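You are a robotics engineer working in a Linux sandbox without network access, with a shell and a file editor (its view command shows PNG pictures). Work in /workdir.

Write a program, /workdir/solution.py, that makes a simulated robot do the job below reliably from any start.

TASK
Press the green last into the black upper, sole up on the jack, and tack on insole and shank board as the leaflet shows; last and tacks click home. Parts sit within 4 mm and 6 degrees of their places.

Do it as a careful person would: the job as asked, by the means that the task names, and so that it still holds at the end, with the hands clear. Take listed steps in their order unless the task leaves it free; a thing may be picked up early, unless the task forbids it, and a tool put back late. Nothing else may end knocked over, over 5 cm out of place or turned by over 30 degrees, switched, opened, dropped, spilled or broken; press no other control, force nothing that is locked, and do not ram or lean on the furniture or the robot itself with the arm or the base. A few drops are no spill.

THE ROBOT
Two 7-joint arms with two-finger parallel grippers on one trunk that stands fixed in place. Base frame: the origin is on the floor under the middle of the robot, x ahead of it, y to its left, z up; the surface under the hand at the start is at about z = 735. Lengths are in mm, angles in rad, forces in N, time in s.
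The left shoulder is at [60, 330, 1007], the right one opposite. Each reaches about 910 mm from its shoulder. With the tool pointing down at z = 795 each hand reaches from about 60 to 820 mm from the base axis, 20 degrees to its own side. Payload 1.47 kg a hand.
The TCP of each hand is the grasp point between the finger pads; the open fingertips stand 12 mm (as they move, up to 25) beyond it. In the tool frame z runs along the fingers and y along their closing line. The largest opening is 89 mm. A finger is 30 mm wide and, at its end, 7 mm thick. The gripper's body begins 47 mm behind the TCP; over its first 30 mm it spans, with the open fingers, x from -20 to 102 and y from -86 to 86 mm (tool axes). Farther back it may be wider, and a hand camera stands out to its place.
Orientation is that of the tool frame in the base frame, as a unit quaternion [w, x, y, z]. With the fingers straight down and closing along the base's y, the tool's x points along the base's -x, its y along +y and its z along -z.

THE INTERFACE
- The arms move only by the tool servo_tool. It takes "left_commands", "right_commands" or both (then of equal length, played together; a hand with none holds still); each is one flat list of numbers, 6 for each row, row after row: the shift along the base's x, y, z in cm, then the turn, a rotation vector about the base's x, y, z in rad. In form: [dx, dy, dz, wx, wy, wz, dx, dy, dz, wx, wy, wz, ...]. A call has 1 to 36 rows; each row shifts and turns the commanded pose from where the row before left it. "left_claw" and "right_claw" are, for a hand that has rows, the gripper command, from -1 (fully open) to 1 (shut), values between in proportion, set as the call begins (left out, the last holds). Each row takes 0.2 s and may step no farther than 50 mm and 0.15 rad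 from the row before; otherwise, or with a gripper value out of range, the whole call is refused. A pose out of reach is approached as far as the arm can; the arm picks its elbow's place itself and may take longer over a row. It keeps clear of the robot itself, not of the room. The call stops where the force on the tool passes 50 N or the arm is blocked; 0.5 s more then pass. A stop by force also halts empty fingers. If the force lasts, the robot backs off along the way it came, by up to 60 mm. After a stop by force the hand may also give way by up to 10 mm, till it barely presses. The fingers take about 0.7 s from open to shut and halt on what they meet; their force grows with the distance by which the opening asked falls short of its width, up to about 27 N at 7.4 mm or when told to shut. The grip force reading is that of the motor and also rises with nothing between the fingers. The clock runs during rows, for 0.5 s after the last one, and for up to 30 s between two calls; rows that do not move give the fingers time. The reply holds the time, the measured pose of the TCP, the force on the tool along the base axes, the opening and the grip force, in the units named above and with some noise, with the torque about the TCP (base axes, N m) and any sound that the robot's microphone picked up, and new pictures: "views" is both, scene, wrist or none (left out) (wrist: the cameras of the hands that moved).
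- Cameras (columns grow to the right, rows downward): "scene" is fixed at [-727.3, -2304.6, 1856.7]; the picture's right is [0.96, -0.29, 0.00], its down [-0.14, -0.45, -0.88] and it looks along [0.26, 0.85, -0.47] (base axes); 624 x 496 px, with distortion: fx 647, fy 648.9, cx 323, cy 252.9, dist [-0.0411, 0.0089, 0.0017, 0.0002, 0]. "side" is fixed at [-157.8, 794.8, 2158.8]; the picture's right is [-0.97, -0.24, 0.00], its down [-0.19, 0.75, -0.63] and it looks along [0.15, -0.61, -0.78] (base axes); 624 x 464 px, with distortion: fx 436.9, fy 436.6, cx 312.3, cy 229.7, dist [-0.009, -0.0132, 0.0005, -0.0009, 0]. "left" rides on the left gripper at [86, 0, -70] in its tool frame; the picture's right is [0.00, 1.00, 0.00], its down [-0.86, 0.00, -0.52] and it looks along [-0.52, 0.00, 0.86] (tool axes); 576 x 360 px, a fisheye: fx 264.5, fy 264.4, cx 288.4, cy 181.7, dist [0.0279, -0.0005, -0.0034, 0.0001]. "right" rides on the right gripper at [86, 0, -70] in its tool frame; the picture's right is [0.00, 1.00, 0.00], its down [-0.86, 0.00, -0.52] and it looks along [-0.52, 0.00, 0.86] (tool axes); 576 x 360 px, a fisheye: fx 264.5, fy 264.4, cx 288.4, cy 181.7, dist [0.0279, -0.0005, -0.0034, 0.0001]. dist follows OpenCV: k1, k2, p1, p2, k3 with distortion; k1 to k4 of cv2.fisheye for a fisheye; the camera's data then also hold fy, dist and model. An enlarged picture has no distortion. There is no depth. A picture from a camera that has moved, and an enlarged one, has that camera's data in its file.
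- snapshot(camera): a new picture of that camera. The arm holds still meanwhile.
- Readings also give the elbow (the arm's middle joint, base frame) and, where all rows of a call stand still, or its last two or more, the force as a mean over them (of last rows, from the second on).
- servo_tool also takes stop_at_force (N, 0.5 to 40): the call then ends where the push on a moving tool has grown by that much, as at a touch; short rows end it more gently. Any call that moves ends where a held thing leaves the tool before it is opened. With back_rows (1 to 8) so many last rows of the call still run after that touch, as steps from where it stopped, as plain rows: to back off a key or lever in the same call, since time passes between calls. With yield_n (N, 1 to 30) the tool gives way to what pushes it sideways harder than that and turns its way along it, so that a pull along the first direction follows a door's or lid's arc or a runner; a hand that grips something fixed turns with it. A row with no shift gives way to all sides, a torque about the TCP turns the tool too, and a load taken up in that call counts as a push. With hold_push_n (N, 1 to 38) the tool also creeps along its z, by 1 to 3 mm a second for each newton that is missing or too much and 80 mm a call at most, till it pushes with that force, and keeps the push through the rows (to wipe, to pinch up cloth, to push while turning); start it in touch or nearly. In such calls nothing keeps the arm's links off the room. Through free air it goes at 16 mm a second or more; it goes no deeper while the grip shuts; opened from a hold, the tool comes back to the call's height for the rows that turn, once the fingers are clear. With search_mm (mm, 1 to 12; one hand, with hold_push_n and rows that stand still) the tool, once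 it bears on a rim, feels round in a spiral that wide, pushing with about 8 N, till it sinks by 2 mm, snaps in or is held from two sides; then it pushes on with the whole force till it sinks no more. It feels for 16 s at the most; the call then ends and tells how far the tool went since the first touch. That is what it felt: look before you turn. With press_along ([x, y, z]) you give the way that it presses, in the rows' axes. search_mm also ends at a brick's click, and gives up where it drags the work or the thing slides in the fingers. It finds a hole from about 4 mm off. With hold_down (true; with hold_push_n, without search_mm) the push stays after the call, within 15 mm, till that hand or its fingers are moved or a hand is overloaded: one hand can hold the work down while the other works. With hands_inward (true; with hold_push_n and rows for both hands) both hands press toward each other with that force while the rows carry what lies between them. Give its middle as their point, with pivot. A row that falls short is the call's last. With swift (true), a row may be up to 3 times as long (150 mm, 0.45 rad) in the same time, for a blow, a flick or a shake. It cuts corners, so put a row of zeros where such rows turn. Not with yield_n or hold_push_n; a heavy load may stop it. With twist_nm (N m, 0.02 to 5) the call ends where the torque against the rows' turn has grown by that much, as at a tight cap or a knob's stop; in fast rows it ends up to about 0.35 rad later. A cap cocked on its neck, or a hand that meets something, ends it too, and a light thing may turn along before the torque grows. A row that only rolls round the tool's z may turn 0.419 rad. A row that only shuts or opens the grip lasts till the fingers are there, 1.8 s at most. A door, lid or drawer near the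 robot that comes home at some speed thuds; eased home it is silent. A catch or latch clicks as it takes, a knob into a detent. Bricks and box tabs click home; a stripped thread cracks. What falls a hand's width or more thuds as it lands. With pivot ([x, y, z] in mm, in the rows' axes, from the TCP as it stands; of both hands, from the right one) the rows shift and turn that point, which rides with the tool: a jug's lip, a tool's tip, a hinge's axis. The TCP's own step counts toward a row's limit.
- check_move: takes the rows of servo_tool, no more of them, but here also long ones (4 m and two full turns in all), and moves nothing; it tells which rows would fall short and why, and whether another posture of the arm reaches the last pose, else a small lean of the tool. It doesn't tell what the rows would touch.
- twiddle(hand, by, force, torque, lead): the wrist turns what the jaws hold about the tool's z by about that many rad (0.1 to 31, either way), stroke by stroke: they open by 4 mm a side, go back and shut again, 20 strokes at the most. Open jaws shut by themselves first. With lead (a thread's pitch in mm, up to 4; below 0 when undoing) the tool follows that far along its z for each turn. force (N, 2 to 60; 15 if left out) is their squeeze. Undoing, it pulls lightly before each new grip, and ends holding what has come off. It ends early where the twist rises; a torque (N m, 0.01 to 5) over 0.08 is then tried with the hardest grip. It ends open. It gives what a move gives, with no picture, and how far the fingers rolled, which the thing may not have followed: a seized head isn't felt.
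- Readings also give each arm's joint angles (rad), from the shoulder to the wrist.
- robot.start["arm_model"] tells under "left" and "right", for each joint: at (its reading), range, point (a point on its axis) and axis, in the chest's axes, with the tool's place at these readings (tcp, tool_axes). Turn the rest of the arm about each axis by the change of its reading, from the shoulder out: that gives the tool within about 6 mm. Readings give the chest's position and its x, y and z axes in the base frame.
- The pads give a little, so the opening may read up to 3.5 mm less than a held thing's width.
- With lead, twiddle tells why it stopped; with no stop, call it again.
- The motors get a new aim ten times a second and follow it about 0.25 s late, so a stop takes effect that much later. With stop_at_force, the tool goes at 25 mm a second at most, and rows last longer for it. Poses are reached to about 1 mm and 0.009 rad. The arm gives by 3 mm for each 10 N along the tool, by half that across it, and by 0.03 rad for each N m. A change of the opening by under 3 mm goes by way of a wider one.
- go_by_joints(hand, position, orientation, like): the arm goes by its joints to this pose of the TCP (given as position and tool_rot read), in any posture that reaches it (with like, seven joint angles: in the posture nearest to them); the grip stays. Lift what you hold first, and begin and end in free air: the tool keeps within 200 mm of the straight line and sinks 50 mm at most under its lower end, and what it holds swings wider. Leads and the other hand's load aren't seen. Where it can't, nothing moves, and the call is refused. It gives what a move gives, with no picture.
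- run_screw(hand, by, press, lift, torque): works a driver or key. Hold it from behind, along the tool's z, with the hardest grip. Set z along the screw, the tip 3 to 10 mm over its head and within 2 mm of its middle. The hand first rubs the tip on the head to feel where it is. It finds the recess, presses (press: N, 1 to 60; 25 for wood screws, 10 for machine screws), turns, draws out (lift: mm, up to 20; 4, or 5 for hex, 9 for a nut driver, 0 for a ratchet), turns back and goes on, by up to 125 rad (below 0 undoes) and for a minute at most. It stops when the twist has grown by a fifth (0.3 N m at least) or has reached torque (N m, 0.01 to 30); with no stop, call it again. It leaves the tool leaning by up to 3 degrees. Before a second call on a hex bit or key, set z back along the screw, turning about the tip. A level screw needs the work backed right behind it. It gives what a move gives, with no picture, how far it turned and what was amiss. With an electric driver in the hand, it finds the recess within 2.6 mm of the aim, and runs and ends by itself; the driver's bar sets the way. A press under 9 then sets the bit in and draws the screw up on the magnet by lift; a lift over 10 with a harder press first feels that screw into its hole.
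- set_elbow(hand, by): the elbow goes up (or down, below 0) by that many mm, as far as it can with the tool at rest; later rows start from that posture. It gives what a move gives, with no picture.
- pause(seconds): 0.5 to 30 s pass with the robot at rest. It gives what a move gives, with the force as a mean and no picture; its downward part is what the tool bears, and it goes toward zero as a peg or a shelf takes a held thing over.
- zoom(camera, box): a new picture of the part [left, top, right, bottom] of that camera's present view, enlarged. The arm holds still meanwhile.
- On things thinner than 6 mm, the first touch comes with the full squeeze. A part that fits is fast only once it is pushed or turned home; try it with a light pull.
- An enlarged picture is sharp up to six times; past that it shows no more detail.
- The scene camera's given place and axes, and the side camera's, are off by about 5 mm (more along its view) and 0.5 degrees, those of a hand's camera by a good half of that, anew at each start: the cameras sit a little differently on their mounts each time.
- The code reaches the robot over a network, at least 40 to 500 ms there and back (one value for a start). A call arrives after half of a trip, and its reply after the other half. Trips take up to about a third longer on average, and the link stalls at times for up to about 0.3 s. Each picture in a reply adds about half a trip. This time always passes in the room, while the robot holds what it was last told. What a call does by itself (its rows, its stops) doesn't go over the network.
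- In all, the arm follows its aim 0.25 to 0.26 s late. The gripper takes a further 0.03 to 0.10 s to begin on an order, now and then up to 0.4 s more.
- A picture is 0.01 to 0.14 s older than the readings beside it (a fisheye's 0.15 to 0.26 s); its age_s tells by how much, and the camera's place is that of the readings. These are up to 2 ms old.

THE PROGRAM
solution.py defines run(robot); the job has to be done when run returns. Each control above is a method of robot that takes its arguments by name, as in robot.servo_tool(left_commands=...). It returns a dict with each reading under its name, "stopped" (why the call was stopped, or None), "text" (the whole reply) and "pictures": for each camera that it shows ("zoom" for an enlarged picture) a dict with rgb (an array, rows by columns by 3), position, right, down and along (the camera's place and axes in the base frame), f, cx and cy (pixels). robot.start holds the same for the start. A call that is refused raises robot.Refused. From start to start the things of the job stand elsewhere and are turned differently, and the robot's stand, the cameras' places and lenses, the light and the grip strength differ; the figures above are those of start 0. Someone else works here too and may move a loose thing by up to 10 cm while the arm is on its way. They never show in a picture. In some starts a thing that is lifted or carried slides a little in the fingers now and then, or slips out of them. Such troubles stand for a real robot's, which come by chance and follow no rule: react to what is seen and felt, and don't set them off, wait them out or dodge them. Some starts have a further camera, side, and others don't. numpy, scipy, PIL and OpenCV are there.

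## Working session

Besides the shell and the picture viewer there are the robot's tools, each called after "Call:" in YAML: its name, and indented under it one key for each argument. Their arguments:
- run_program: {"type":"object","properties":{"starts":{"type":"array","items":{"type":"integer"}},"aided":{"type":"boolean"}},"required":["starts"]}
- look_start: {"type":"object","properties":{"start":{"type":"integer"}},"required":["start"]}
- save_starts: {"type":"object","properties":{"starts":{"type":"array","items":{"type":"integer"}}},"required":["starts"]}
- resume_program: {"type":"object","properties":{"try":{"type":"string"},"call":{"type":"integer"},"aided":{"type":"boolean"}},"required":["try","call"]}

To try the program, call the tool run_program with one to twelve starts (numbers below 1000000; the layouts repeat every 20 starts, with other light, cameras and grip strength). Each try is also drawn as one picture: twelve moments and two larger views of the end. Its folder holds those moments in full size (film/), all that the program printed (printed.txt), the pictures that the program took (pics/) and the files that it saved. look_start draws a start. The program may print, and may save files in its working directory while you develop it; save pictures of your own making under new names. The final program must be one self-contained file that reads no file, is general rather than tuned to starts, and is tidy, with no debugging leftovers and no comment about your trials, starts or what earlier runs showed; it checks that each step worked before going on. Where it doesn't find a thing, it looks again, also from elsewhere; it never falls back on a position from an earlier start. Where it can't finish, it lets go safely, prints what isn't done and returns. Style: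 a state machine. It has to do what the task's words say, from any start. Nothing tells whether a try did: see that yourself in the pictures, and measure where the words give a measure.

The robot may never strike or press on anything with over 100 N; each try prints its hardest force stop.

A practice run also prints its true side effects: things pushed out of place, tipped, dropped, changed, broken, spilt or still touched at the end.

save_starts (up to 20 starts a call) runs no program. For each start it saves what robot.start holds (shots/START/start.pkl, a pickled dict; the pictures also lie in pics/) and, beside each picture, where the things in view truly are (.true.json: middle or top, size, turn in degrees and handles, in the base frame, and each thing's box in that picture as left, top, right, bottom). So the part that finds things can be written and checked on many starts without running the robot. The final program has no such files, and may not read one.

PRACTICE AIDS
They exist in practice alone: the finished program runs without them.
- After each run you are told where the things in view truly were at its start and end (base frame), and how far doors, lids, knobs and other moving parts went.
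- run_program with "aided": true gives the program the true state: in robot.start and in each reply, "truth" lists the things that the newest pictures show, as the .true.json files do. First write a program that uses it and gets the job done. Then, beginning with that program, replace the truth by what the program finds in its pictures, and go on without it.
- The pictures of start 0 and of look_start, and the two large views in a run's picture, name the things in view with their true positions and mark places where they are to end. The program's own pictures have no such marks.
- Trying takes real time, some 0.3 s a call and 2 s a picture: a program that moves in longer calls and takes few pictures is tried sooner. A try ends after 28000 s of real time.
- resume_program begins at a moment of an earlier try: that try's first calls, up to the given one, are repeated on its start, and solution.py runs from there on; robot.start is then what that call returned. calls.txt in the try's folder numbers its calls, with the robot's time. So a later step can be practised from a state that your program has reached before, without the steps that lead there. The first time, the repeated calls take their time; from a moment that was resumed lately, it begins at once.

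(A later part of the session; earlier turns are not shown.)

View /workdir/tmp/m.png

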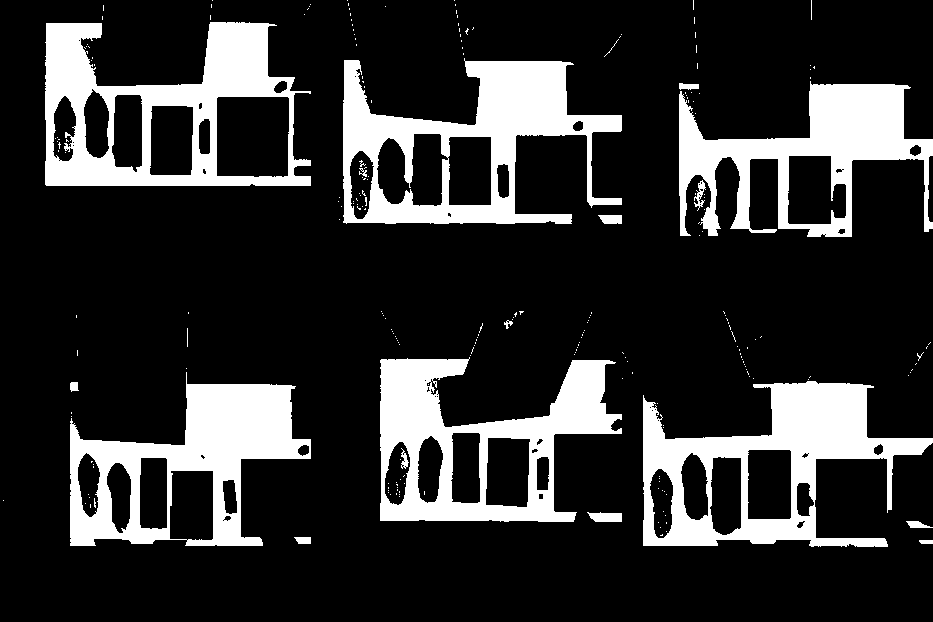

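```bash
cd /workdir; ls; cat dev/build.sh; wc -l src/*; cat src/40_job.py
```

```text
bak
dev
pics
runs
shots
solution.py
src
start0
tab.py
tmp
#!/bin/bash
# build.sh [final | RUN CALL [STATE [STOP]]]
cd /workdir
if [ "$1" = final ]; then cat src/*.py > solution.py
else cat src/*.py dev/dbg.py > solution.py
  if [ -n "$1" ]; then python - "$@" <<'P' >> solution.py
import sys,glob,base64
a=sys.argv[1:]+['','']; f=glob.glob('/workdir/runs/%s/s%04d.bin'%(a[0],int(a[1])))[0]
print('def run(robot): resume(robot,%r,%d,%r,%r)'%(base64.b64encode(open(f,'rb').read()).decode(),int(a[1]),a[2] or None,a[3] or None))
P
  fi
fi
python -c "exec(open('/workdir/solution.py').read())" && wc -l solution.py
   148 src/10_geometry.py
   156 src/20_shapes.py
   183 src/21_sight.py
    29 src/22_tables.py
    39 src/22b_obstacles.py
    99 src/23_parts.py
   214 src/24_finding.py
    50 src/25_hand.py
   353 src/30_arm.py
    30 src/35_cell.py
    49 src/38_grips.py
   754 src/40_job.py
  2104 total


# ---------------------------------------------------------------- the job

State = enum.Enum("State", """SURVEY CALIBRATE NEXT PICK_SHOE TURN_SHOE SEAT_SHOE CHECK_JACK PRESS_LAST
                              PICK_SHEET LAY_SHEET CHECK_SHEET
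                              FIND_TACK PICK_TACK MOVE_TACK DRIVE_TACK PRESS_TACK INSPECT RECOVER GIVE_UP DONE""")

STRAYS = Tack("clearing of the jack", 0, 0)  # tacks that lie where the shoe would cover them are first laid aside
PARTS = (UPPER, LAST, INSOLE, SHANK, *TACKS)
ABOVE = [(0, 0), (12, 180), (25, 180)]
PATIENCE = 10  # troubles with one part before giving up


class Job:
    """Each state is a method that returns the next state, or raises Trouble, which leads to RECOVER."""

    def __init__(self, robot):
        self.cell = Cell(robot)
        self.left, self.right = self.cell.arms
        self.blocks = self.cell.blocks
        self.todo = [STRAYS, *PARTS]
        self.troubles = collections.Counter()
        self.uncalibrated = [self.right, self.left]
        self.views, self.rounds, self.heads, self.seen = [], 0, [], {}
        self.jack = self.jack_view = self.plan = self.seat = self.tack = None

    def run(self):
        state = State.SURVEY
        while state is not State.DONE:
            try:
                state = getattr(self, state.name.lower())()
            except Exception as trouble:  # whatever goes wrong, the hands must end up safe
                print(f"{state.name}: {trouble}")
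                state = State.DONE if state is State.GIVE_UP else State.RECOVER

    @property
    def part(self):
        return self.todo[0] if self.todo else None

    @property
    def holder(self):
        return next((arm for arm in self.cell.arms if arm.grip), None)

    @property
    def worker(self):
        """The arm that works at the jack: the right one, on the side of the sheets, if it reaches there with ease."""
        tool = Pose(self.jack @ [-30, 0, 220], DOWNWARD)
        return self.right if self.right.posture(tool) is not None else self.left

    @property
    def placed(self):
        """The parts that are on the jack once the present one is."""
        return [part for part in PARTS if part not in self.todo[1:]]

    @property
    def latches(self):
        """How many things should have clicked home by the end of the present step."""
        return sum(part is LAST or part in TACKS for part in self.placed)

    def finished(self):
        print(f"done: {self.todo.pop(0).name}")
        return State.NEXT

    def next(self):
        if self.jack is None:
            return State.SURVEY
        if self.uncalibrated:
            return State.CALIBRATE
        if self.part is None:
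            return State.INSPECT
        return {Shoe: State.PICK_SHOE, Sheet: State.PICK_SHEET, Tack: State.FIND_TACK}[type(self.part)]

    # -- looking round

    def look_round(self):
        """Wide views of the bench, from other places each time."""
        shift = np.array([(0, 0, 0), (-70, 50, 0), (50, -60, 0)][self.rounds % 3])
        self.rounds, views = self.rounds + 1, []
        for arm in self.cell.arms:
            arm.park()
            arm.claw(OPEN)
        for arm, places in ((self.left, ((450, 400, 0), (680, 280, 25), (480, 170, 0))),
                            (self.right, ((450, -280, 0), (680, -120, 25), (480, -30, 0)))):
            targets = [(shift + [x, y, BENCH], [(tilt, 180), (tilt + 15, 180)]) for x, y, tilt in places]
            own = [arm.picture(target, 400) for target, directions in targets if arm.aim(target, 400, directions)]
            arm.park()
            for view in own:
                arm.mat = view.mat = mat_tones(own)
            views += own
        self.views, self.plan = views, Plan(views, np.array([560, 0, BENCH]), 620, 4.0)
        self.spot_heads()

    def spot_heads(self):
        """Notes the spots in the wide views that may be tacks, but not those printed on a leaflet."""
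        spots = []
        for view in self.views:
            for pixel, mask in find_heads(view, BENCH):
                spot, around = self.under(view, pixel), cv2.dilate(np.uint8(mask), disc(10)) > mask
                if paint(view, "mat")[around].mean() > 0.4 or not any(b.shades(spot) for b in self.blocks["leaflets"]):
                    spots.append((np.linalg.norm(pixel - view.centre), spot))
        self.heads = []
        for _, spot in sorted(spots, key=first):
            if all(np.linalg.norm(spot - other) > 15 for other in self.heads):
                self.heads.append(spot)

    def under(self, view, pixel):
        """Where the head of a tack is that shows at this pixel: on the shoe's sole or else on the bench."""
        if self.seat is not None:
            spot = view.on_plane(pixel, self.seat.p + 11 * Z)
            if cv2.pointPolygonTest(np.float32(INSOLE.outline), tuple((self.seat.inv @ spot)[:2]), True) > -6:
                return spot
        return view.on_plane(pixel, (BENCH + 10) * Z)

    def leads(self, pattern, level, least):
        """The poses at which the wide views show something like the pattern, best first."""
        if not self.views:
            self.look_round()
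        found = [pattern.search(view, view.on_plane(view.centre, level * Z), 320) for view in self.views]
        poses = []
        for score, pose in sorted(found, key=first, reverse=True):
            if score > least and all(pose.off(other)[0] > 40 for other in poses):
                poses.append(pose)
        return poses

    def places(self, part):
        """Where to look for a shoe or a sheet: first where it was last seen, then by the wide views."""
        if part in self.seen:
            yield self.seen.pop(part)
        if isinstance(part, Sheet):
            yield from self.leads(part.pattern, BENCH + RAILS + THICK, 0.55)
        else:
            yield from (pose for pose in self.leads(part.pattern, BENCH, 0.3) if pose.off(self.jack)[0] > 45)
        if self.troubles[part]:
            yield self.seat @ part.on_seat if isinstance(part, Sheet) else self.jack @ SHOE_ON_JACK

    def survey(self):
        """Finds the jack and what stands in the arms' way. Till then the bench is taken to be full of things."""
        self.blocks["bench"] = [Block(Pose(), (150, 1100), (-1000, 1000), (0, BENCH + 90))]
        self.blocks["leaflets"] = [Block(Pose(BENCH * Z), (540, 1100), (-1000, 1000), (0, 270), LEAN)]
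        for rough in self.leads(JACK, BENCH, 0.45):
            self.blocks["leaflets"] = self.plan.leaflets(rough.p[0] + 130) or self.blocks["leaflets"]
            view = self.left.look(rough.p, 170, 300, ABOVE)[0]
            score, jack = JACK.search(view, rough.p, 25, heading(rough.R[:, 0]), 12)
            if score > 0.55:
                break
        else:
            raise Trouble("the jack is not in sight")
        self.jack, self.jack_view = jack, view
        self.blocks.update(jack_blocks(jack))
        self.spot_heads()
        for shoe in (UPPER, LAST):
            for rough in itertools.islice(self.places(shoe), 1):
                self.seen[shoe] = rough
                self.blocks[shoe] = shoe.blocks(shoe.resting(rough.p, heading(rough.R[:, 0]), 180))
        self.blocks["bench"] = [Block(Pose(), (150, 1100), (-1000, 1000), (0, BENCH + 25))]
        self.left.park()
        return State.NEXT

    def calibrate(self):
        """Learns how a camera sits on its hand, from the holes of the two sheets seen from many sides."""
        arm, sheets = self.uncalibrated[0], {}
        for sheet in (INSOLE, SHANK):
            for rough in itertools.islice(self.places(sheet), 1):
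                self.seen[sheet], sheets[sheet] = rough, []
        if INSOLE not in sheets:
            raise Trouble("the insole is not in sight")
        target = self.seen[INSOLE] @ [-10, -35, 0]
        for tilt, azimuth, distance, roll in ((0, 0, 300, 0), (35, 90, 240, 0), (30, 135, 240, 70), (35, 180, 240, -60),
                                              (30, -90, 240, 0), (0, 0, 200, 0), (25, 0, 240, 0)):
            directions = [(tilt, azimuth * arm.side), (tilt - 12, azimuth * arm.side)]
            if arm.aim(target, distance, directions, rolls=arm.side * np.array([roll, roll / 2, 30, -30])):
                view = arm.picture(target, 125)
                for sheet, sightings in sheets.items():
                    rough = self.seen[sheet]
                    score, pose = sheet.pattern.best(view, rough.p, 20, 1.5, [heading(rough.R[:, 0])])
                    sightings += sight_holes([view], pose, sheet.holes, 5) if score > 0.55 else []
        arm.park()
        sheets = {sheet: sightings for sheet, sightings in sheets.items() if len(sightings) >= 3 * len(sheet.holes)}
        if INSOLE not in sheets:
            raise Trouble("the insole's holes were seen too seldom")
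        mount, miss = fit_mount(list(sheets.values()), [self.seen[sheet] for sheet in sheets])
        if miss > 0.5:
            raise Trouble(f"the views of the {arm.name} camera do not agree")
        self.uncalibrated.pop(0).mount = mount
        if arm is self.left:
            self.jack_view.pose = self.jack_view.given @ mount
            self.jack = JACK.search(self.jack_view, self.jack.p, 12, heading(self.jack.R[:, 0]), 6)[1]
            self.blocks.update(jack_blocks(self.jack))
        return State.NEXT

    # -- upper and last

    def find_shoe(self, shoe):
        for rough in self.places(shoe):
            arm = self.cell.nearer(rough.p)[0]
            arm.other.park()
            near = np.r_[rough.p[:2], max(BENCH + 40, rough.p[2] - 40)]
            views = arm.look(near, 170, 310, ABOVE, arm.beside(40), [(40, 180), (28, 180), (30, 0)])
            attitudes = [turn(Z, heading(rough.R[:, 0]) + yaw) for yaw in (0, 15, -15, 180, 195, 165)]
            fits = fit_loose_shoe(shoe, views, near, attitudes), fit_shape(shoe.solid, views, rough, [8, 8, 8, 6, 6, 6])
            agree, pose = max(fits, key=first)
            if agree > 0.6:
                self.blocks[shoe] = shoe.blocks(pose)
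                return pose
        raise Trouble(f"the {shoe.name} is not where it was seen")

    def measure_shoe(self, arm, *tilts):
        """Fits the shoe in a hand to views from the other one, of which the first shows its profile."""
        shoe, held = arm.grip.part, arm.grip.held
        views = arm.other.look(arm.pose @ held @ shoe.solid.middle, 165, 300, *map(arm.other.beside, tilts))
        swung = [arm.pose @ Pose(R=turn(Y, swing)) @ held for swing in range(-78, 79, 6)]
        guesses = arm.pose @ held, max(match_shoe(shoe, views[0], swung, 25), key=first)[1]
        agree, pose = max((fit_shape(shoe.solid, views, guess, [8, 8, 8, 5, 5, 5]) for guess in guesses), key=first)
        if agree < 0.6:
            agree, pose = fit_loose_shoe(shoe, views, pose @ shoe.solid.middle, [pose.R for pose in swung[3::4]])
        if agree < 0.55 or len(views) < 2:
            raise Trouble(f"the {shoe.name} cannot be made out in the {arm.name} hand")
        arm.grip = arm.grip._replace(held=arm.pose.inv @ pose)

    def seating(self, arm, held, tips=(0,)):
        """The tool's pose that puts a held shoe on the jack, tipped by the first of these angles within reach; or None."""
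        for tip in tips:
            tool = self.jack @ SHOE_ON_JACK @ Pose(40 * Z, turn(Y, tip)) @ Pose(-40 * Z) @ held.inv
            if all(arm.posture(tool.shifted(height * Z)) is not None for height in (120, 0)):
                return tool
        return None

    def sole_grips(self, arm, shoe):
        """The grips by the sole with which the arm can put the shoe on the jack, even if it tips in the fingers."""
        return (grip for grip in shoe.sole_grips if all(self.seating(arm, grip.inv, [tip]) for tip in (-6, 6)))

    def shoe_ways(self, shoe, pose):
        """The arms and tool poses that come at the shoe from above, best first, with the pose that they give the shoe."""
        grips = list(itertools.product(self.cell.arms, shoe.other_grips))
        if pose.R[2, 2] < 0:
            grips += [(arm, grip) for arm in self.cell.nearer(pose.p) for grip in self.sole_grips(arm, shoe)]
        ways = []
        for roll, (arm, grip) in itertools.product((0, 18, -18), grips):
            rolled = pose @ Pose(30 * Z, turn(X, roll)) @ Pose(-30 * Z)
            slant = angle((rolled @ grip).R[:, 2], -Z)
            if slant < 55:
                ways.append(((slant + 1.5 * abs(roll)) // 20, (arm, rolled @ grip, rolled)))
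        return [way for _, way in sorted(ways, key=first)]

    def pick_shoe(self):
        """Takes the shoe however it lies. Unless that is by the sole, it has to be turned over."""
        shoe = self.part
        pose = self.find_shoe(shoe)
        for arm, tool, rolled in self.shoe_ways(shoe, pose):
            before, points = tool @ Pose(-70 * Z), tool @ hand_points(OPEN)
            room = min(self.cell.distance(points, (shoe, "bench")).min() + 4, points[:, 2].min() - BENCH)
            joints = arm.posture(before)
            if joints is not None and room > 2 and arm.follow([tool], joints):
                break
        else:
            raise Trouble(f"the fingers cannot get at the {shoe.name}")
        arm.other.park()
        arm.claw(OPEN)
        arm.travel(before, joints)
        agree, now = fit_shape(shoe.solid, [arm.picture(pose.p, 170)], pose, [4, 4, 0.3, 0.3, 0.3, 3], reach=(8, 4, 3))
        if agree < 0.45 or now.off(pose)[0] > 6:
            raise Trouble(f"the {shoe.name} has been moved")
        if arm.feel(tool, 6, step=8):
            raise Trouble(f"the fingers met something on their way to the {shoe.name}")
        arm.take(shoe, rolled, 0)
        del self.blocks[shoe]
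        arm.rise(np.clip(930 - arm.pose.p[2], 70, 120))
        return self.with_shoe(arm)

    def with_shoe(self, arm):
        return State.SEAT_SHOE if arm.grip.held.R[2, 2] > 0.5 else State.TURN_SHOE

    def handover(self, giver, shoe):
        """Where to hold the shoe out, beside the jack and well inside the bench, and the grip for the other hand."""
< truncated lines 314-498 >
...where they should")
        miss = np.linalg.norm((pose @ sheet.holes - goal @ sheet.holes)[:, :2], axis=1).max()
        if miss > 2.5:
            self.seen[sheet] = pose
            raise Trouble(f"the {sheet.name} lies {miss:.1f} mm off")
        return self.finished()

    # -- tacks

    def driven(self, spot):
        return any(np.linalg.norm(self.seat @ tack.hole + HEAD / 2 * Z - spot) < 11 for tack in TACKS if tack not in self.todo)

    def by_jack(self, spots, margin=0):
        return self.blocks["plate"][0].distance(np.atleast_2d(spots)) < 40 + margin

    def loose_heads(self):
        """The spots that may be loose tacks; while the jack is being cleared, only those close to it."""
        return [p for p in self.heads if not self.driven(p) and (self.part is not STRAYS or self.by_jack(p))]

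    def find_tack(self):
        """Looks closely at one spot: from above, which also shows what stands round the tack, and from its side."""
        if self.part is STRAYS and self.views and not self.loose_heads():
            return self.finished()
        if not (self.views and self.loose_heads()):
            self.look_round()
            if not self.loose_heads() and self.part is not STRAYS:
                raise Trouble("no loose tack is in sight")
            return State.FIND_TACK
        spot = self.loose_heads()[0]
        self.heads = [p for p in self.heads if p is not spot]
        self.blocks.pop("relief", None)
        for arm in self.cell.nearer(spot):
            arm.other.park()
            arm.claw(OPEN)
            if arm.aim(spot, 230, ABOVE):
                break
        else:
            return State.FIND_TACK
        wide = arm.picture(spot, 135)
        head = find_head(wide, spot, 70)
        if head is None:
            return State.FIND_TACK
        spot = wide.on_plane(head[0], spot)
        if angle(wide.pose.p - spot, Z) > 8 and arm.aim(spot, 230, ABOVE):
            wide = arm.picture(spot, 135)
        above, plan = arm.picture(spot, 42), Plan([wide], np.r_[spot[:2], BENCH], 130, 0.6)
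        screened = {a: plan.screen(a) + plan.screen(a + 180) / 2 + abs(a - 120 * arm.side) / 1000 for a in range(-180, 180, 45)}
        for azimuth in sorted(screened, key=screened.get)[:5]:
            if arm.aim(spot, 230, [(30, azimuth)]):
                tack = fit_tack([above, arm.picture(spot, 48)], spot, 22)
                if tack is not None and not self.driven(tack @ SPOOL.middle):
                    break
        else:
            return State.FIND_TACK
        floor = (tack @ SPOOL.middle)[2] - FLANGE
        if floor < BENCH + 4:
            floor, self.blocks["relief"] = BENCH, plan.relief(wide, tack, on_mat=True)
        elif self.blocks["plate"][0].distance(tack.p[None])[0] < 10:
            floor = BENCH + PLATE if floor < BENCH + 30 else floor
        elif floor < BENCH + 30 and not stands(tack):
            self.blocks["relief"] = plan.relief(wide, tack, on_mat=False)
        self.tack = tack, floor
        return State.PICK_TACK

    def room_for(self, tool, opening, floor=BENCH, without=()):
        """How far the hand stays from everything but the floor under its fingertips."""
        points = tool @ hand_points(int(opening))
        without = [*without, *(name for name, over in (("bench", -9), ("plate", 9), ("shoe", 99)) if floor > BENCH + over)]
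        room = self.cell.distance(points[points[:, 2] < floor + 26], without).min()
        return room if room < 1 else self.cell.distance(points, without).min()

    def choose_way(self, tack, floor):
        """The best grip for which there is room, with the arm for it and its posture over the tack; or None.

        After troubles the choice is a little random, so that the same one is not made over and over.
        """
        def cost(way):
            return way.cost - 10 * (way.ready and self.part is not STRAYS) + np.random.rand() * self.troubles[self.part] / 3

        best = np.inf, None
        for least, way in sorted(((cost(way), way) for way in tack_ways(tack, floor)), key=first):
            if least >= best[0]:
                break
            room = self.room_for(way.tool, way.opening, floor)
            room = room if room < 1.2 else min(room, self.room_for(way.tool, way.width, floor) + 0.5, 4)
            found = room >= 1.2 and least + 4 - room < best[0] and self.hover([way.tool])
            if found:
                best = least + 4 - room, (way, *found)
        return best[1]

    def hover(self, tools):
        """An arm that can be at these poses and above them, with its posture over the first; or None."""
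        for arm in self.cell.nearer(tools[0].p):
            joints = arm.posture(tools[0].shifted(70 * Z))
            if joints is not None and arm.follow(tools, joints):
                return arm, joints
        return None

    def pick_tack(self):
        """Takes the tack so that it can be driven or, failing that, so that it can be laid somewhere better."""
        tack, floor = self.tack
        choice, middle = self.choose_way(tack, floor), tack @ SPOOL.middle
        if choice is None:
            raise Trouble("the fingers cannot get at the tack")
        way, arm, joints = choice
        arm.other.park()
        arm.claw(way.opening)
        arm.travel(way.tool.shifted(70 * Z), joints)
        arm.glide(way.tool.shifted(26 * Z), step=15)
        arm.trim(way.tool.shifted(26 * Z))
        sight = np.linspace(middle, arm.pose @ CAMERA.p, 40)[3:]
        if self.cell.distance(sight, ["bench", "shoe"]).min() > 1 and not find_head(arm.picture(middle, 25), middle, 6):
            raise Trouble("the tack has been moved")
        self.blocks.pop("relief", None)
        if stands(tack):
            arm.feel(way.tool, 2, step=3)
        elif arm.feel(way.tool.shifted(-2.5 * Z), 2, step=3):
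            arm.rise(0.5 + tip_reach(way.width) - tip_reach(way.opening))
        if arm.pose.p[2] > way.tool.p[2] + 4.5:
            raise Trouble("the fingers met something on their way to the tack")
        arm.take(self.part, tack, 0)
        if way.ready:
            arm.grip.held.p[1] = 0
        arm.rise(30, step=10)
        arm.rise(90)
        self.heads = [p for p in self.heads if np.linalg.norm((p - middle)[:2]) > 14]
        return State.DRIVE_TACK if way.ready and self.part is not STRAYS else State.MOVE_TACK

    def bare_spots(self, near):
        """Places on the mat for a tack, best first: roomy, within easy reach and near to a point."""
        room = ndimage.distance_transform_edt(self.plan.mat) * self.plan.grain
        spots, room = self.plan.points[room > 22] + FLANGE * Z, room[room > 22]
        room = np.min([room, self.cell.distance(spots, ["bench"]) - 10, cdist(spots, self.heads + [near]).min(1) - 15], axis=0)
        far = np.maximum(np.abs(np.linalg.norm(spots[:, :2], axis=1) - 540) - 180, 0)
        worth = np.minimum(room, 42) - np.linalg.norm(spots - near, axis=1) / 30 - far / 6
        worth[(room < 22) | self.by_jack(spots, 8)] = -np.inf
        while np.isfinite(worth).any():
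            spot = spots[worth.argmax()]
            worth[np.linalg.norm(spots - spot, axis=1) < 25] = -np.inf
            yield spot

    def move_tack(self):
        """Lays the tack on a bare part of the bench, turned so that it can be taken ready for driving."""
        arm = self.holder
        held, source = arm.grip.held, arm.grip.source
        for spot, yaw in itertools.product(itertools.islice(self.bare_spots(source.p), 60), (180, 135, 225, 90, 270)):
            tack = tack_pose(spot, turn(Z, yaw) @ X)
            R = turn(Z, yaw - heading(source.R[:, 0])) @ (source @ held.inv).R
            tool = Pose(np.r_[(tack.p - R @ held.p)[:2], BENCH - (arm.skin(1) @ R[2]).min()], R)
            again = next(tack_ways(tack, BENCH)).tool
            if (min(self.room_for(tool, arm.gap + 14), self.room_for(again, 26, without=(UPPER, LAST))) > 8
                    and arm.posture(tool) is not None and arm.reaches(tool.shifted(50 * Z), 10) is not None
                    and self.hover([again])):
                break
        else:
            raise Trouble("there is no bare place for the tack")
        arm.carry(tool.shifted(max(50, arm.pose.p[2] - tool.p[2]) * Z))
        arm.glide(tool.shifted(20 * Z), step=20)
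        arm.set_down(tool.shifted(-3 * Z), arm.gap + 14)
        self.heads.insert(0, spot)
        self.troubles[self.part] += 0.5
        return State.FIND_TACK if self.troubles[self.part] < PATIENCE else State.GIVE_UP

    def drive_tack(self):
        """Brings the pin over its hole, as both cameras see them, and pushes the tack home."""
        arm, expected = self.holder, self.seat @ self.part.hole
        held, hole, aim = arm.grip.held, expected, expected
        upright = held.R[2, 0] > 0.7

        def over(spot, height):
            return Pose(spot + height * Z - R @ (held @ (PIN * X)), R)

        arm.other.park()
        for azimuth in arm.side * (np.array([0, 20, -20, 40, -40]) + (20 if upright else 90)):
            R = pin_down(held, azimuth)
            joints = arm.reaches(over(hole, 50), 12)
            if joints is not None and arm.follow([over(hole, -PIN)], joints):
                break
        else:
            raise Trouble("the hand cannot get over the hole")
        arm.carry(over(hole, 50), joints)
        sides = [sorted((azimuth + by, azimuth - by), key=lambda a: np.cos(np.radians(a))) for by in (115, 135, 90, 60)]
        arm.glide(over(hole, 18), step=15)
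        if not arm.other.aim(hole + 10 * Z, 210, [(tilt, a) for tilt in (60, 50) for pair in sides for a in pair]):
            raise Trouble("the other camera cannot get a view of the hole")
        arm.feel(over(hole, 7), 2, step=3)
        for _ in range(5):
            views = [arm.picture(hole + 12 * Z, 24), arm.other.picture(hole + 12 * Z, 26)]
            held = fit_held_tack(views, arm.pose, held)
            pixels = [find_hole(view, hole, 4.5) for view in views]
            if held is None or any(pixel is None for pixel in pixels):
                raise Trouble("the pin or its hole cannot be made out")
            hole = triangulate(views, pixels)
            aim = hole + np.clip((expected - hole) / 2, -0.8, 0.8) * [1, 1, 0]
            askew = angle(arm.pose.R @ held.R[:, 0], -Z)
            if askew > 20:
                raise Trouble("the tack has turned in the fingers")
            if askew < 6 and np.linalg.norm((arm.pose @ held @ (PIN * X) - aim)[:2]) < 0.7:
                break
            R = R if askew < 6 else pin_down(held, azimuth)
            arm.trim(over(aim, 6))
        self.sink(arm, arm.pose.shifted((over(aim, -PIN).p[2] - arm.pose.p[2]) * Z), heading(expected - hole))
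        self.seat = self.seat.shifted((arm.pose @ held @ (PIN * X) - expected) * [1, 1, 0])
        arm.release(28)
        arm.glide(arm.pose @ Pose(-45 * Z), step=15)
        arm.rise(50)
        self.blocks[self.part] = [Block(Pose(hole), (-7, 7), (-7, 7), (0, 18))]
        return State.PRESS_TACK

    def sink(self, arm, home, toward):
        """Pushes the tack down to its home. Where the pin is stopped it feels for the hole round about."""
        ring = [turn(Z, toward + by) @ X * 1.7 for by in (0, 60, -60, 120, -120, 180)]
        for shift in ring + [0 * X]:
            arm.feel(arm.pose.shifted((home.p[2] - 2 - arm.pose.p[2]) * Z), 4, step=2.5)
            short = arm.pose.p[2] - home.p[2]
            if short < 5:
                return arm.press(arm.pose.shifted(-(short + 7) * Z), self.latches)
            arm.rise(3)
            arm.trim(home.shifted(shift + (short + 3) * Z))
        raise Trouble("the pin does not find its hole")

    def misplaced(self, tacks):
        """Those of these tacks whose heads are not seen sitting on their sheet."""
        arm = self.worker
        arm.other.park()
        views = arm.look(self.seat @ [-10, 0, 10], 115, 240, ABOVE, arm.beside(45))
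        arm.park()

        def sits(middle):
            heads = [find_head(view, middle, 14) for view in views]
            return len(views) > 1 and all(heads) and np.linalg.norm(triangulate(views, [h[0] for h in heads]) - middle) < 5

        return [tack for tack in tacks if not sits(self.seat @ tack.hole + HEAD / 2 * Z)]

    def press_tack(self):
        """A tack that has clicked is home. One that has not is pressed on its head and then looked at."""
        self.press_home(self.seat)
        if self.cell.clicks < self.latches and self.misplaced([self.part]):
            del self.blocks[self.part]
            raise Trouble(f"the {self.part.name} has not gone home")
        return self.finished()

    # -- the end

    def inspect(self):
        """Sees that the tacks' heads sit on their sheets, and takes the hands away."""
        self.press_home(self.seat)
        misplaced = self.misplaced(TACKS)
        if misplaced and self.cell.clicks < self.latches:
            self.todo = misplaced
            raise Trouble("a tack has come out")
        print(f"{self.cell.clicks} of {self.latches} clicks heard, {len(TACKS) - len(misplaced)} tacks seen in their places")
        return State.DONE

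    def recover(self):
        """Draws the hands back. A hand that still holds its part tries again; otherwise the part is looked for anew."""
        self.troubles[self.part] += 1
        self.blocks.pop("relief", None)
        if self.troubles[self.part] > PATIENCE:
            return State.GIVE_UP
        for arm in self.cell.arms:
            if not arm.grip or not arm.holds():
                arm.withdraw()
        arm = self.holder
        if arm is None:
            self.views, self.seen = [], {}
            return State.CHECK_JACK if isinstance(self.part, Shoe) else State.NEXT
        with contextlib.suppress(Trouble):
            arm.rise(40)
        arm.other.park()
        if isinstance(self.part, Shoe):
            return self.with_shoe(arm)
        return State.LAY_SHEET if isinstance(self.part, Sheet) else State.MOVE_TACK

    def give_up(self):
        """Says what is left, puts down what is held and takes the hands away."""
        print("not done:", ", ".join(part.name for part in self.todo) or "the last look")
        for arm in self.cell.arms:
            if arm.grip:
                R = frame(arm.pose.R[:, 0], -Z) if arm.pose.R[2, 2] < -0.5 else DOWNWARD
                level = BENCH - (arm.skin(1) @ R[2]).min()
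                spots = itertools.chain([arm.grip.source.p], self.bare_spots(arm.pose.p))
                tools = (Pose([x, y, level], R) for x, y, _ in spots)
                with contextlib.suppress(Trouble, StopIteration):
                    tool = next(tool for tool in tools if arm.reaches(tool.shifted(45 * Z), 15) is not None)
                    arm.travel(tool.shifted(120 * Z))
                    arm.set_down(tool.shifted(-5 * Z), OPEN)
                arm.release(OPEN)
            with contextlib.suppress(Trouble):
                arm.park()
        return State.DONE


def run(robot):
    Job(robot).run()
```

```bash
cd /workdir; sed -n 276,466p src/40_job.py
```

```text
        side, held, grips = giver.side, giver.grip.held, list(self.sole_grips(giver.other, shoe))
        attitudes = turn(X, -90 * side), turn(Y, 180) @ turn(X, -90 * side), DOWNWARD, turn(Z, 180) @ DOWNWARD
        for up, aside, ahead, R in itertools.product((230, 260), (140, 80, 200, 0), (0, -60, 50, -120), attitudes):
            offer = Pose(self.jack.p + [ahead, aside * side, up] - R @ shoe.solid.middle, R)
            if (R @ held.R[2])[1] * side < -0.3 and giver.reaches(offer @ held.inv, 20) is not None:
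                for grip in grips:
                    if all(giver.other.posture(offer @ grip @ Pose(-back * Z)) is not None for back in (0, 90)):
                        return offer, grip
        raise Trouble(f"there is no room to turn the {shoe.name} over")

    def turn_shoe(self):
        """One hand holds the shoe out on its side, and the other one takes it by the sole."""
        shoe, giver = self.part, self.holder
        taker, source = giver.other, giver.grip.source
        offer, grip = self.handover(giver, shoe)
        upright = giver.pose.shifted((offer.p - giver.pose.p) * [1, 1, 0] + 35 * giver.side * Y)
        if giver.pose.R[2, 2] < -0.7 and giver.reaches(upright, 20) is not None:
            giver.carry(upright)
        giver.carry(offer @ giver.grip.held.inv)
        taker.claw(OPEN)
        self.measure_shoe(giver, 25, 75)
        if self.with_shoe(giver) is State.SEAT_SHOE:
            taker.park()
            return State.SEAT_SHOE
        if (giver.pose @ giver.grip.held).off(offer)[1] > 5:
            giver.carry(offer @ giver.grip.held.inv)
        pose = giver.pose @ giver.grip.held
        taker.travel(pose @ grip @ Pose(-80 * Z))
        if taker.feel(pose @ grip, 6, step=8):
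            raise Trouble(f"the {taker.name} hand met the {shoe.name} too soon")
        taker.take(shoe, pose, 0, source)
        giver.release(OPEN)
        giver.glide(giver.pose @ Pose(-110 * Z), step=25)
        giver.park()
        return State.SEAT_SHOE

    def seat_shoe(self):
        """Lowers the upper onto the jack, or the last into the upper till the fingers meet its rim."""
        shoe, arm = self.part, self.holder

        def seating():
            tool = self.seating(arm, arm.grip.held, (0, 5, -5, 10, -10, 15, -15, 22, -22))
            if tool is None:
                raise Trouble(f"the {shoe.name} cannot be held level over the jack")
            return tool

        arm.carry(seating().shifted(120 * Z))
        self.measure_shoe(arm, 80, 50)
        tool = seating()
        arm.glide(tool.shifted(110 * Z), step=15, swing=0.06)
        allowed = (8 if shoe is UPPER else 34) + angle((tool @ arm.grip.held).R[:, 2], -Z)
        for aside in (0 * Y, -arm.side * Y, arm.side * Y, X, -X):
            arm.trim(tool.shifted(3.5 * aside + (arm.pose.p[2] - tool.p[2]) * Z))
            arm.feel(tool.shifted(3.5 * aside - 4 * Z), 4, step=6)
            short = arm.pose.p[2] - tool.p[2]
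            if short < allowed:
                break
            arm.rise(8)
        else:
            raise Trouble(f"the {shoe.name} met something {short:.0f} mm over its seat")
        arm.release(arm.gap + 26)
        self.blocks["shoe"] = UPPER.blocks(self.jack @ SHOE_ON_JACK)
        arm.glide(arm.pose @ Pose(-70 * Z), step=20)
        return State.CHECK_JACK if shoe is UPPER else State.PRESS_LAST

    def check_jack(self):
        """Sees what is on the jack by now. A last that fell may have landed in the upper, or knocked it off."""
        goal = self.jack @ SHOE_ON_JACK
        self.right.park()
        self.left.claw(OPEN)
        views = self.left.look(goal @ [0, 0, 30], 165, 300, self.left.beside(55), ABOVE)
        agree, pose = fit_shape(UPPER.solid, views, goal, [5, 5, 3, 3, 3, 3])
        if agree < 0.55:
            perched = (goal.shifted(15 * way + 10 * Z) for way in (X, -X, Y, -Y))
            agree, pose = max((fit_shape(UPPER.solid, views, guess, [8, 8, 8, 6, 6, 6]) for guess in perched), key=first)
        if agree < 0.55 or max(pose.off(goal)) > 6:
            self.blocks[UPPER] = self.blocks.get(UPPER, []) + [Block(self.jack, (-150, 150), (-70, 70), (0, 150))]
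            self.seen.update({UPPER: pose} if agree > 0.55 else {})
            if self.blocks.pop("shoe", None):
                self.todo = [UPPER] + [part for part in self.todo if part is not UPPER]
                raise Trouble("the upper does not sit on the jack")
            return State.PICK_SHOE
        self.blocks.pop(UPPER, None)
        self.blocks["shoe"] = UPPER.blocks(goal)
        if self.part is UPPER:
            return self.finished()
        self.left.park()
        return State.PRESS_LAST if self.measure_holes(LAST_HOLES, self.jack @ SEAT_ON_JACK) else State.PICK_SHOE

    def measure_holes(self, holes, pose):
        """The pose of the last or of a sheet on it, by its holes as seen from above and from the side; or None."""
        target, arm = pose @ [-10, 0, 0], self.worker
        views = arm.look(target, 105, 220, ABOVE) + arm.other.look(target, 105, 260, arm.other.beside(50))
        return fit_holes(sight_holes(views, pose, holes, 9), pose, len(holes) + 1, rise=4, tilt=1.5)

    def press_home(self, seat):
        """Presses with shut fingers on the tacks and on the sole, till all that should have clicked home has."""
        sole = THICK * sum(isinstance(part, Sheet) for part in self.placed)
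        spots = [tack.hole + HEAD * Z for tack in TACKS[::-1] if tack in self.placed]
        for spot in spots + [np.array([x, 0, sole]) for x in (-47, -66, 40, -66)]:
            if self.cell.clicks >= self.latches:
                break
            tool = seat @ Pose(spot + tip_reach(0) * Z, DOWNWARD)
            arm = self.worker if self.worker.posture(tool) is not None else self.worker.other
            arm.other.park()
            arm.claw(0)
            arm.carry(tool.shifted(50 * Z))
            arm.press(tool.shifted(-12 * Z), self.latches)
            arm.glide(tool.shifted(60 * Z), step=20)
        for arm in self.cell.arms:
            arm.claw(OPEN)

    def press_last(self):
        seat = self.jack @ SEAT_ON_JACK
        self.press_home(seat)
        self.seat = self.measure_holes(LAST_HOLES, seat)
        if self.seat is None or self.cell.clicks < self.latches and self.seat.p[2] > seat.p[2] + 2:
            raise Trouble("the last has not gone home")
        return self.finished()

    # -- insole and shank board

    def find_sheet(self, sheet, arm):
        for rough in self.places(sheet):
            views = arm.look(rough @ sheet.points.mean(0), 145, 260, ABOVE, arm.beside(30))
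            score, pose = sheet.pattern.search(views[0], rough.p, 45, heading(rough.R[:, 0]), 24)
            sightings = sight_holes(views, pose, sheet.holes, 10) if score > 0.6 else []
            pose = fit_holes(sightings, pose, len(sheet.holes) + 1, rise=15, tilt=2)
            if pose is not None:
                return pose
        raise Trouble(f"the {sheet.name} is not where it was seen")

    def pick_sheet(self):
        """Takes the sheet by its edges with a light squeeze, the fingertips a little below it."""
        sheet, arm = self.part, self.worker
        arm.other.park()
        pose = self.find_sheet(sheet, arm)
        tool = pose @ Pose([sheet.GRIP, sheet.centre, tip_reach(sheet.width) - THICK - 2.5], DOWNWARD)
        if self.room_for(tool, sheet.width + 16, pose.p[2] - THICK) < 1:
            raise Trouble(f"the fingers cannot get at the {sheet.name}")
        arm.claw(sheet.width + 16)
        arm.travel(tool.shifted(60 * Z))
        if arm.feel(tool.shifted(14 * Z), 5, step=15):
            raise Trouble(f"the hand met something on its way to the {sheet.name}")
        if find_hole(arm.picture(pose.p, 22), pose.p, 3) is None:
            raise Trouble(f"the {sheet.name} has been moved")
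        if not arm.feel(tool, 2, step=3):
            arm.trim(tool)
        elif arm.pose.p[2] > tool.p[2] + 4:
            raise Trouble(f"the fingers met something on their way to the {sheet.name}")
        arm.take(sheet, pose, sheet.width - 5)
        arm.rise(30, step=10)
        arm.rise(max(40, self.seat.p[2] + 60 - arm.pose.p[2] + tip_reach(arm.gap)), step=30)
        return State.LAY_SHEET

    def lay_sheet(self):
        """Brings the sheet's holes over those of the last and lets go, the fingertips just clear of the shoe."""
        sheet, arm, goal = self.part, self.holder, self.seat @ self.part.on_seat
        held = arm.grip.held
        arm.carry(goal.shifted(45 * Z) @ held.inv)
        arm.other.aim(goal @ [-10, 0, 0], 260, arm.other.beside(55))
        arm.glide(goal.shifted(16 * Z) @ held.inv, step=15)
        for leeway in (12, 3, 3, 3):
            pose = arm.pose @ held
            sightings = sight_holes([arm.other.picture(pose @ [-10, 0, 0], 105)], pose, sheet.holes, leeway)
            for hole in sheet.holes[:2]:
                sightings += sight_holes([arm.picture(pose @ hole, 16 + leeway)], pose, [hole], leeway)
            pose = fit_holes(sightings, pose, 3, rise=2, tilt=2)
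            if pose is None:
                raise Trouble(f"the {sheet.name} cannot be made out in the hand")
            held = arm.pose.inv @ pose
            if leeway < 12 and np.linalg.norm((pose @ sheet.holes - goal @ sheet.holes)[:, :2], axis=1).max() < 0.7:
                break
            arm.trim(goal.shifted(4 * Z) @ held.inv)
        arm.release(arm.gap + 12)
        arm.rise(60)
        arm.claw(OPEN)
        return State.CHECK_SHEET

    def check_sheet(self):
        sheet, goal = self.part, self.seat @ self.part.on_seat
        self.press_home(self.seat)
        pose = self.measure_holes(sheet.holes, goal)
        if pose is None:
            raise Trouble(f"the holes of the {sheet.name} do not show where they should")
        miss = np.linalg.norm((pose @ sheet.holes - goal @ sheet.holes)[:, :2], axis=1).max()
        if miss > 2.5:
            self.seen[sheet] = pose
            raise Trouble(f"the {sheet.name} lies {miss:.1f} mm off")
        return self.finished()
```

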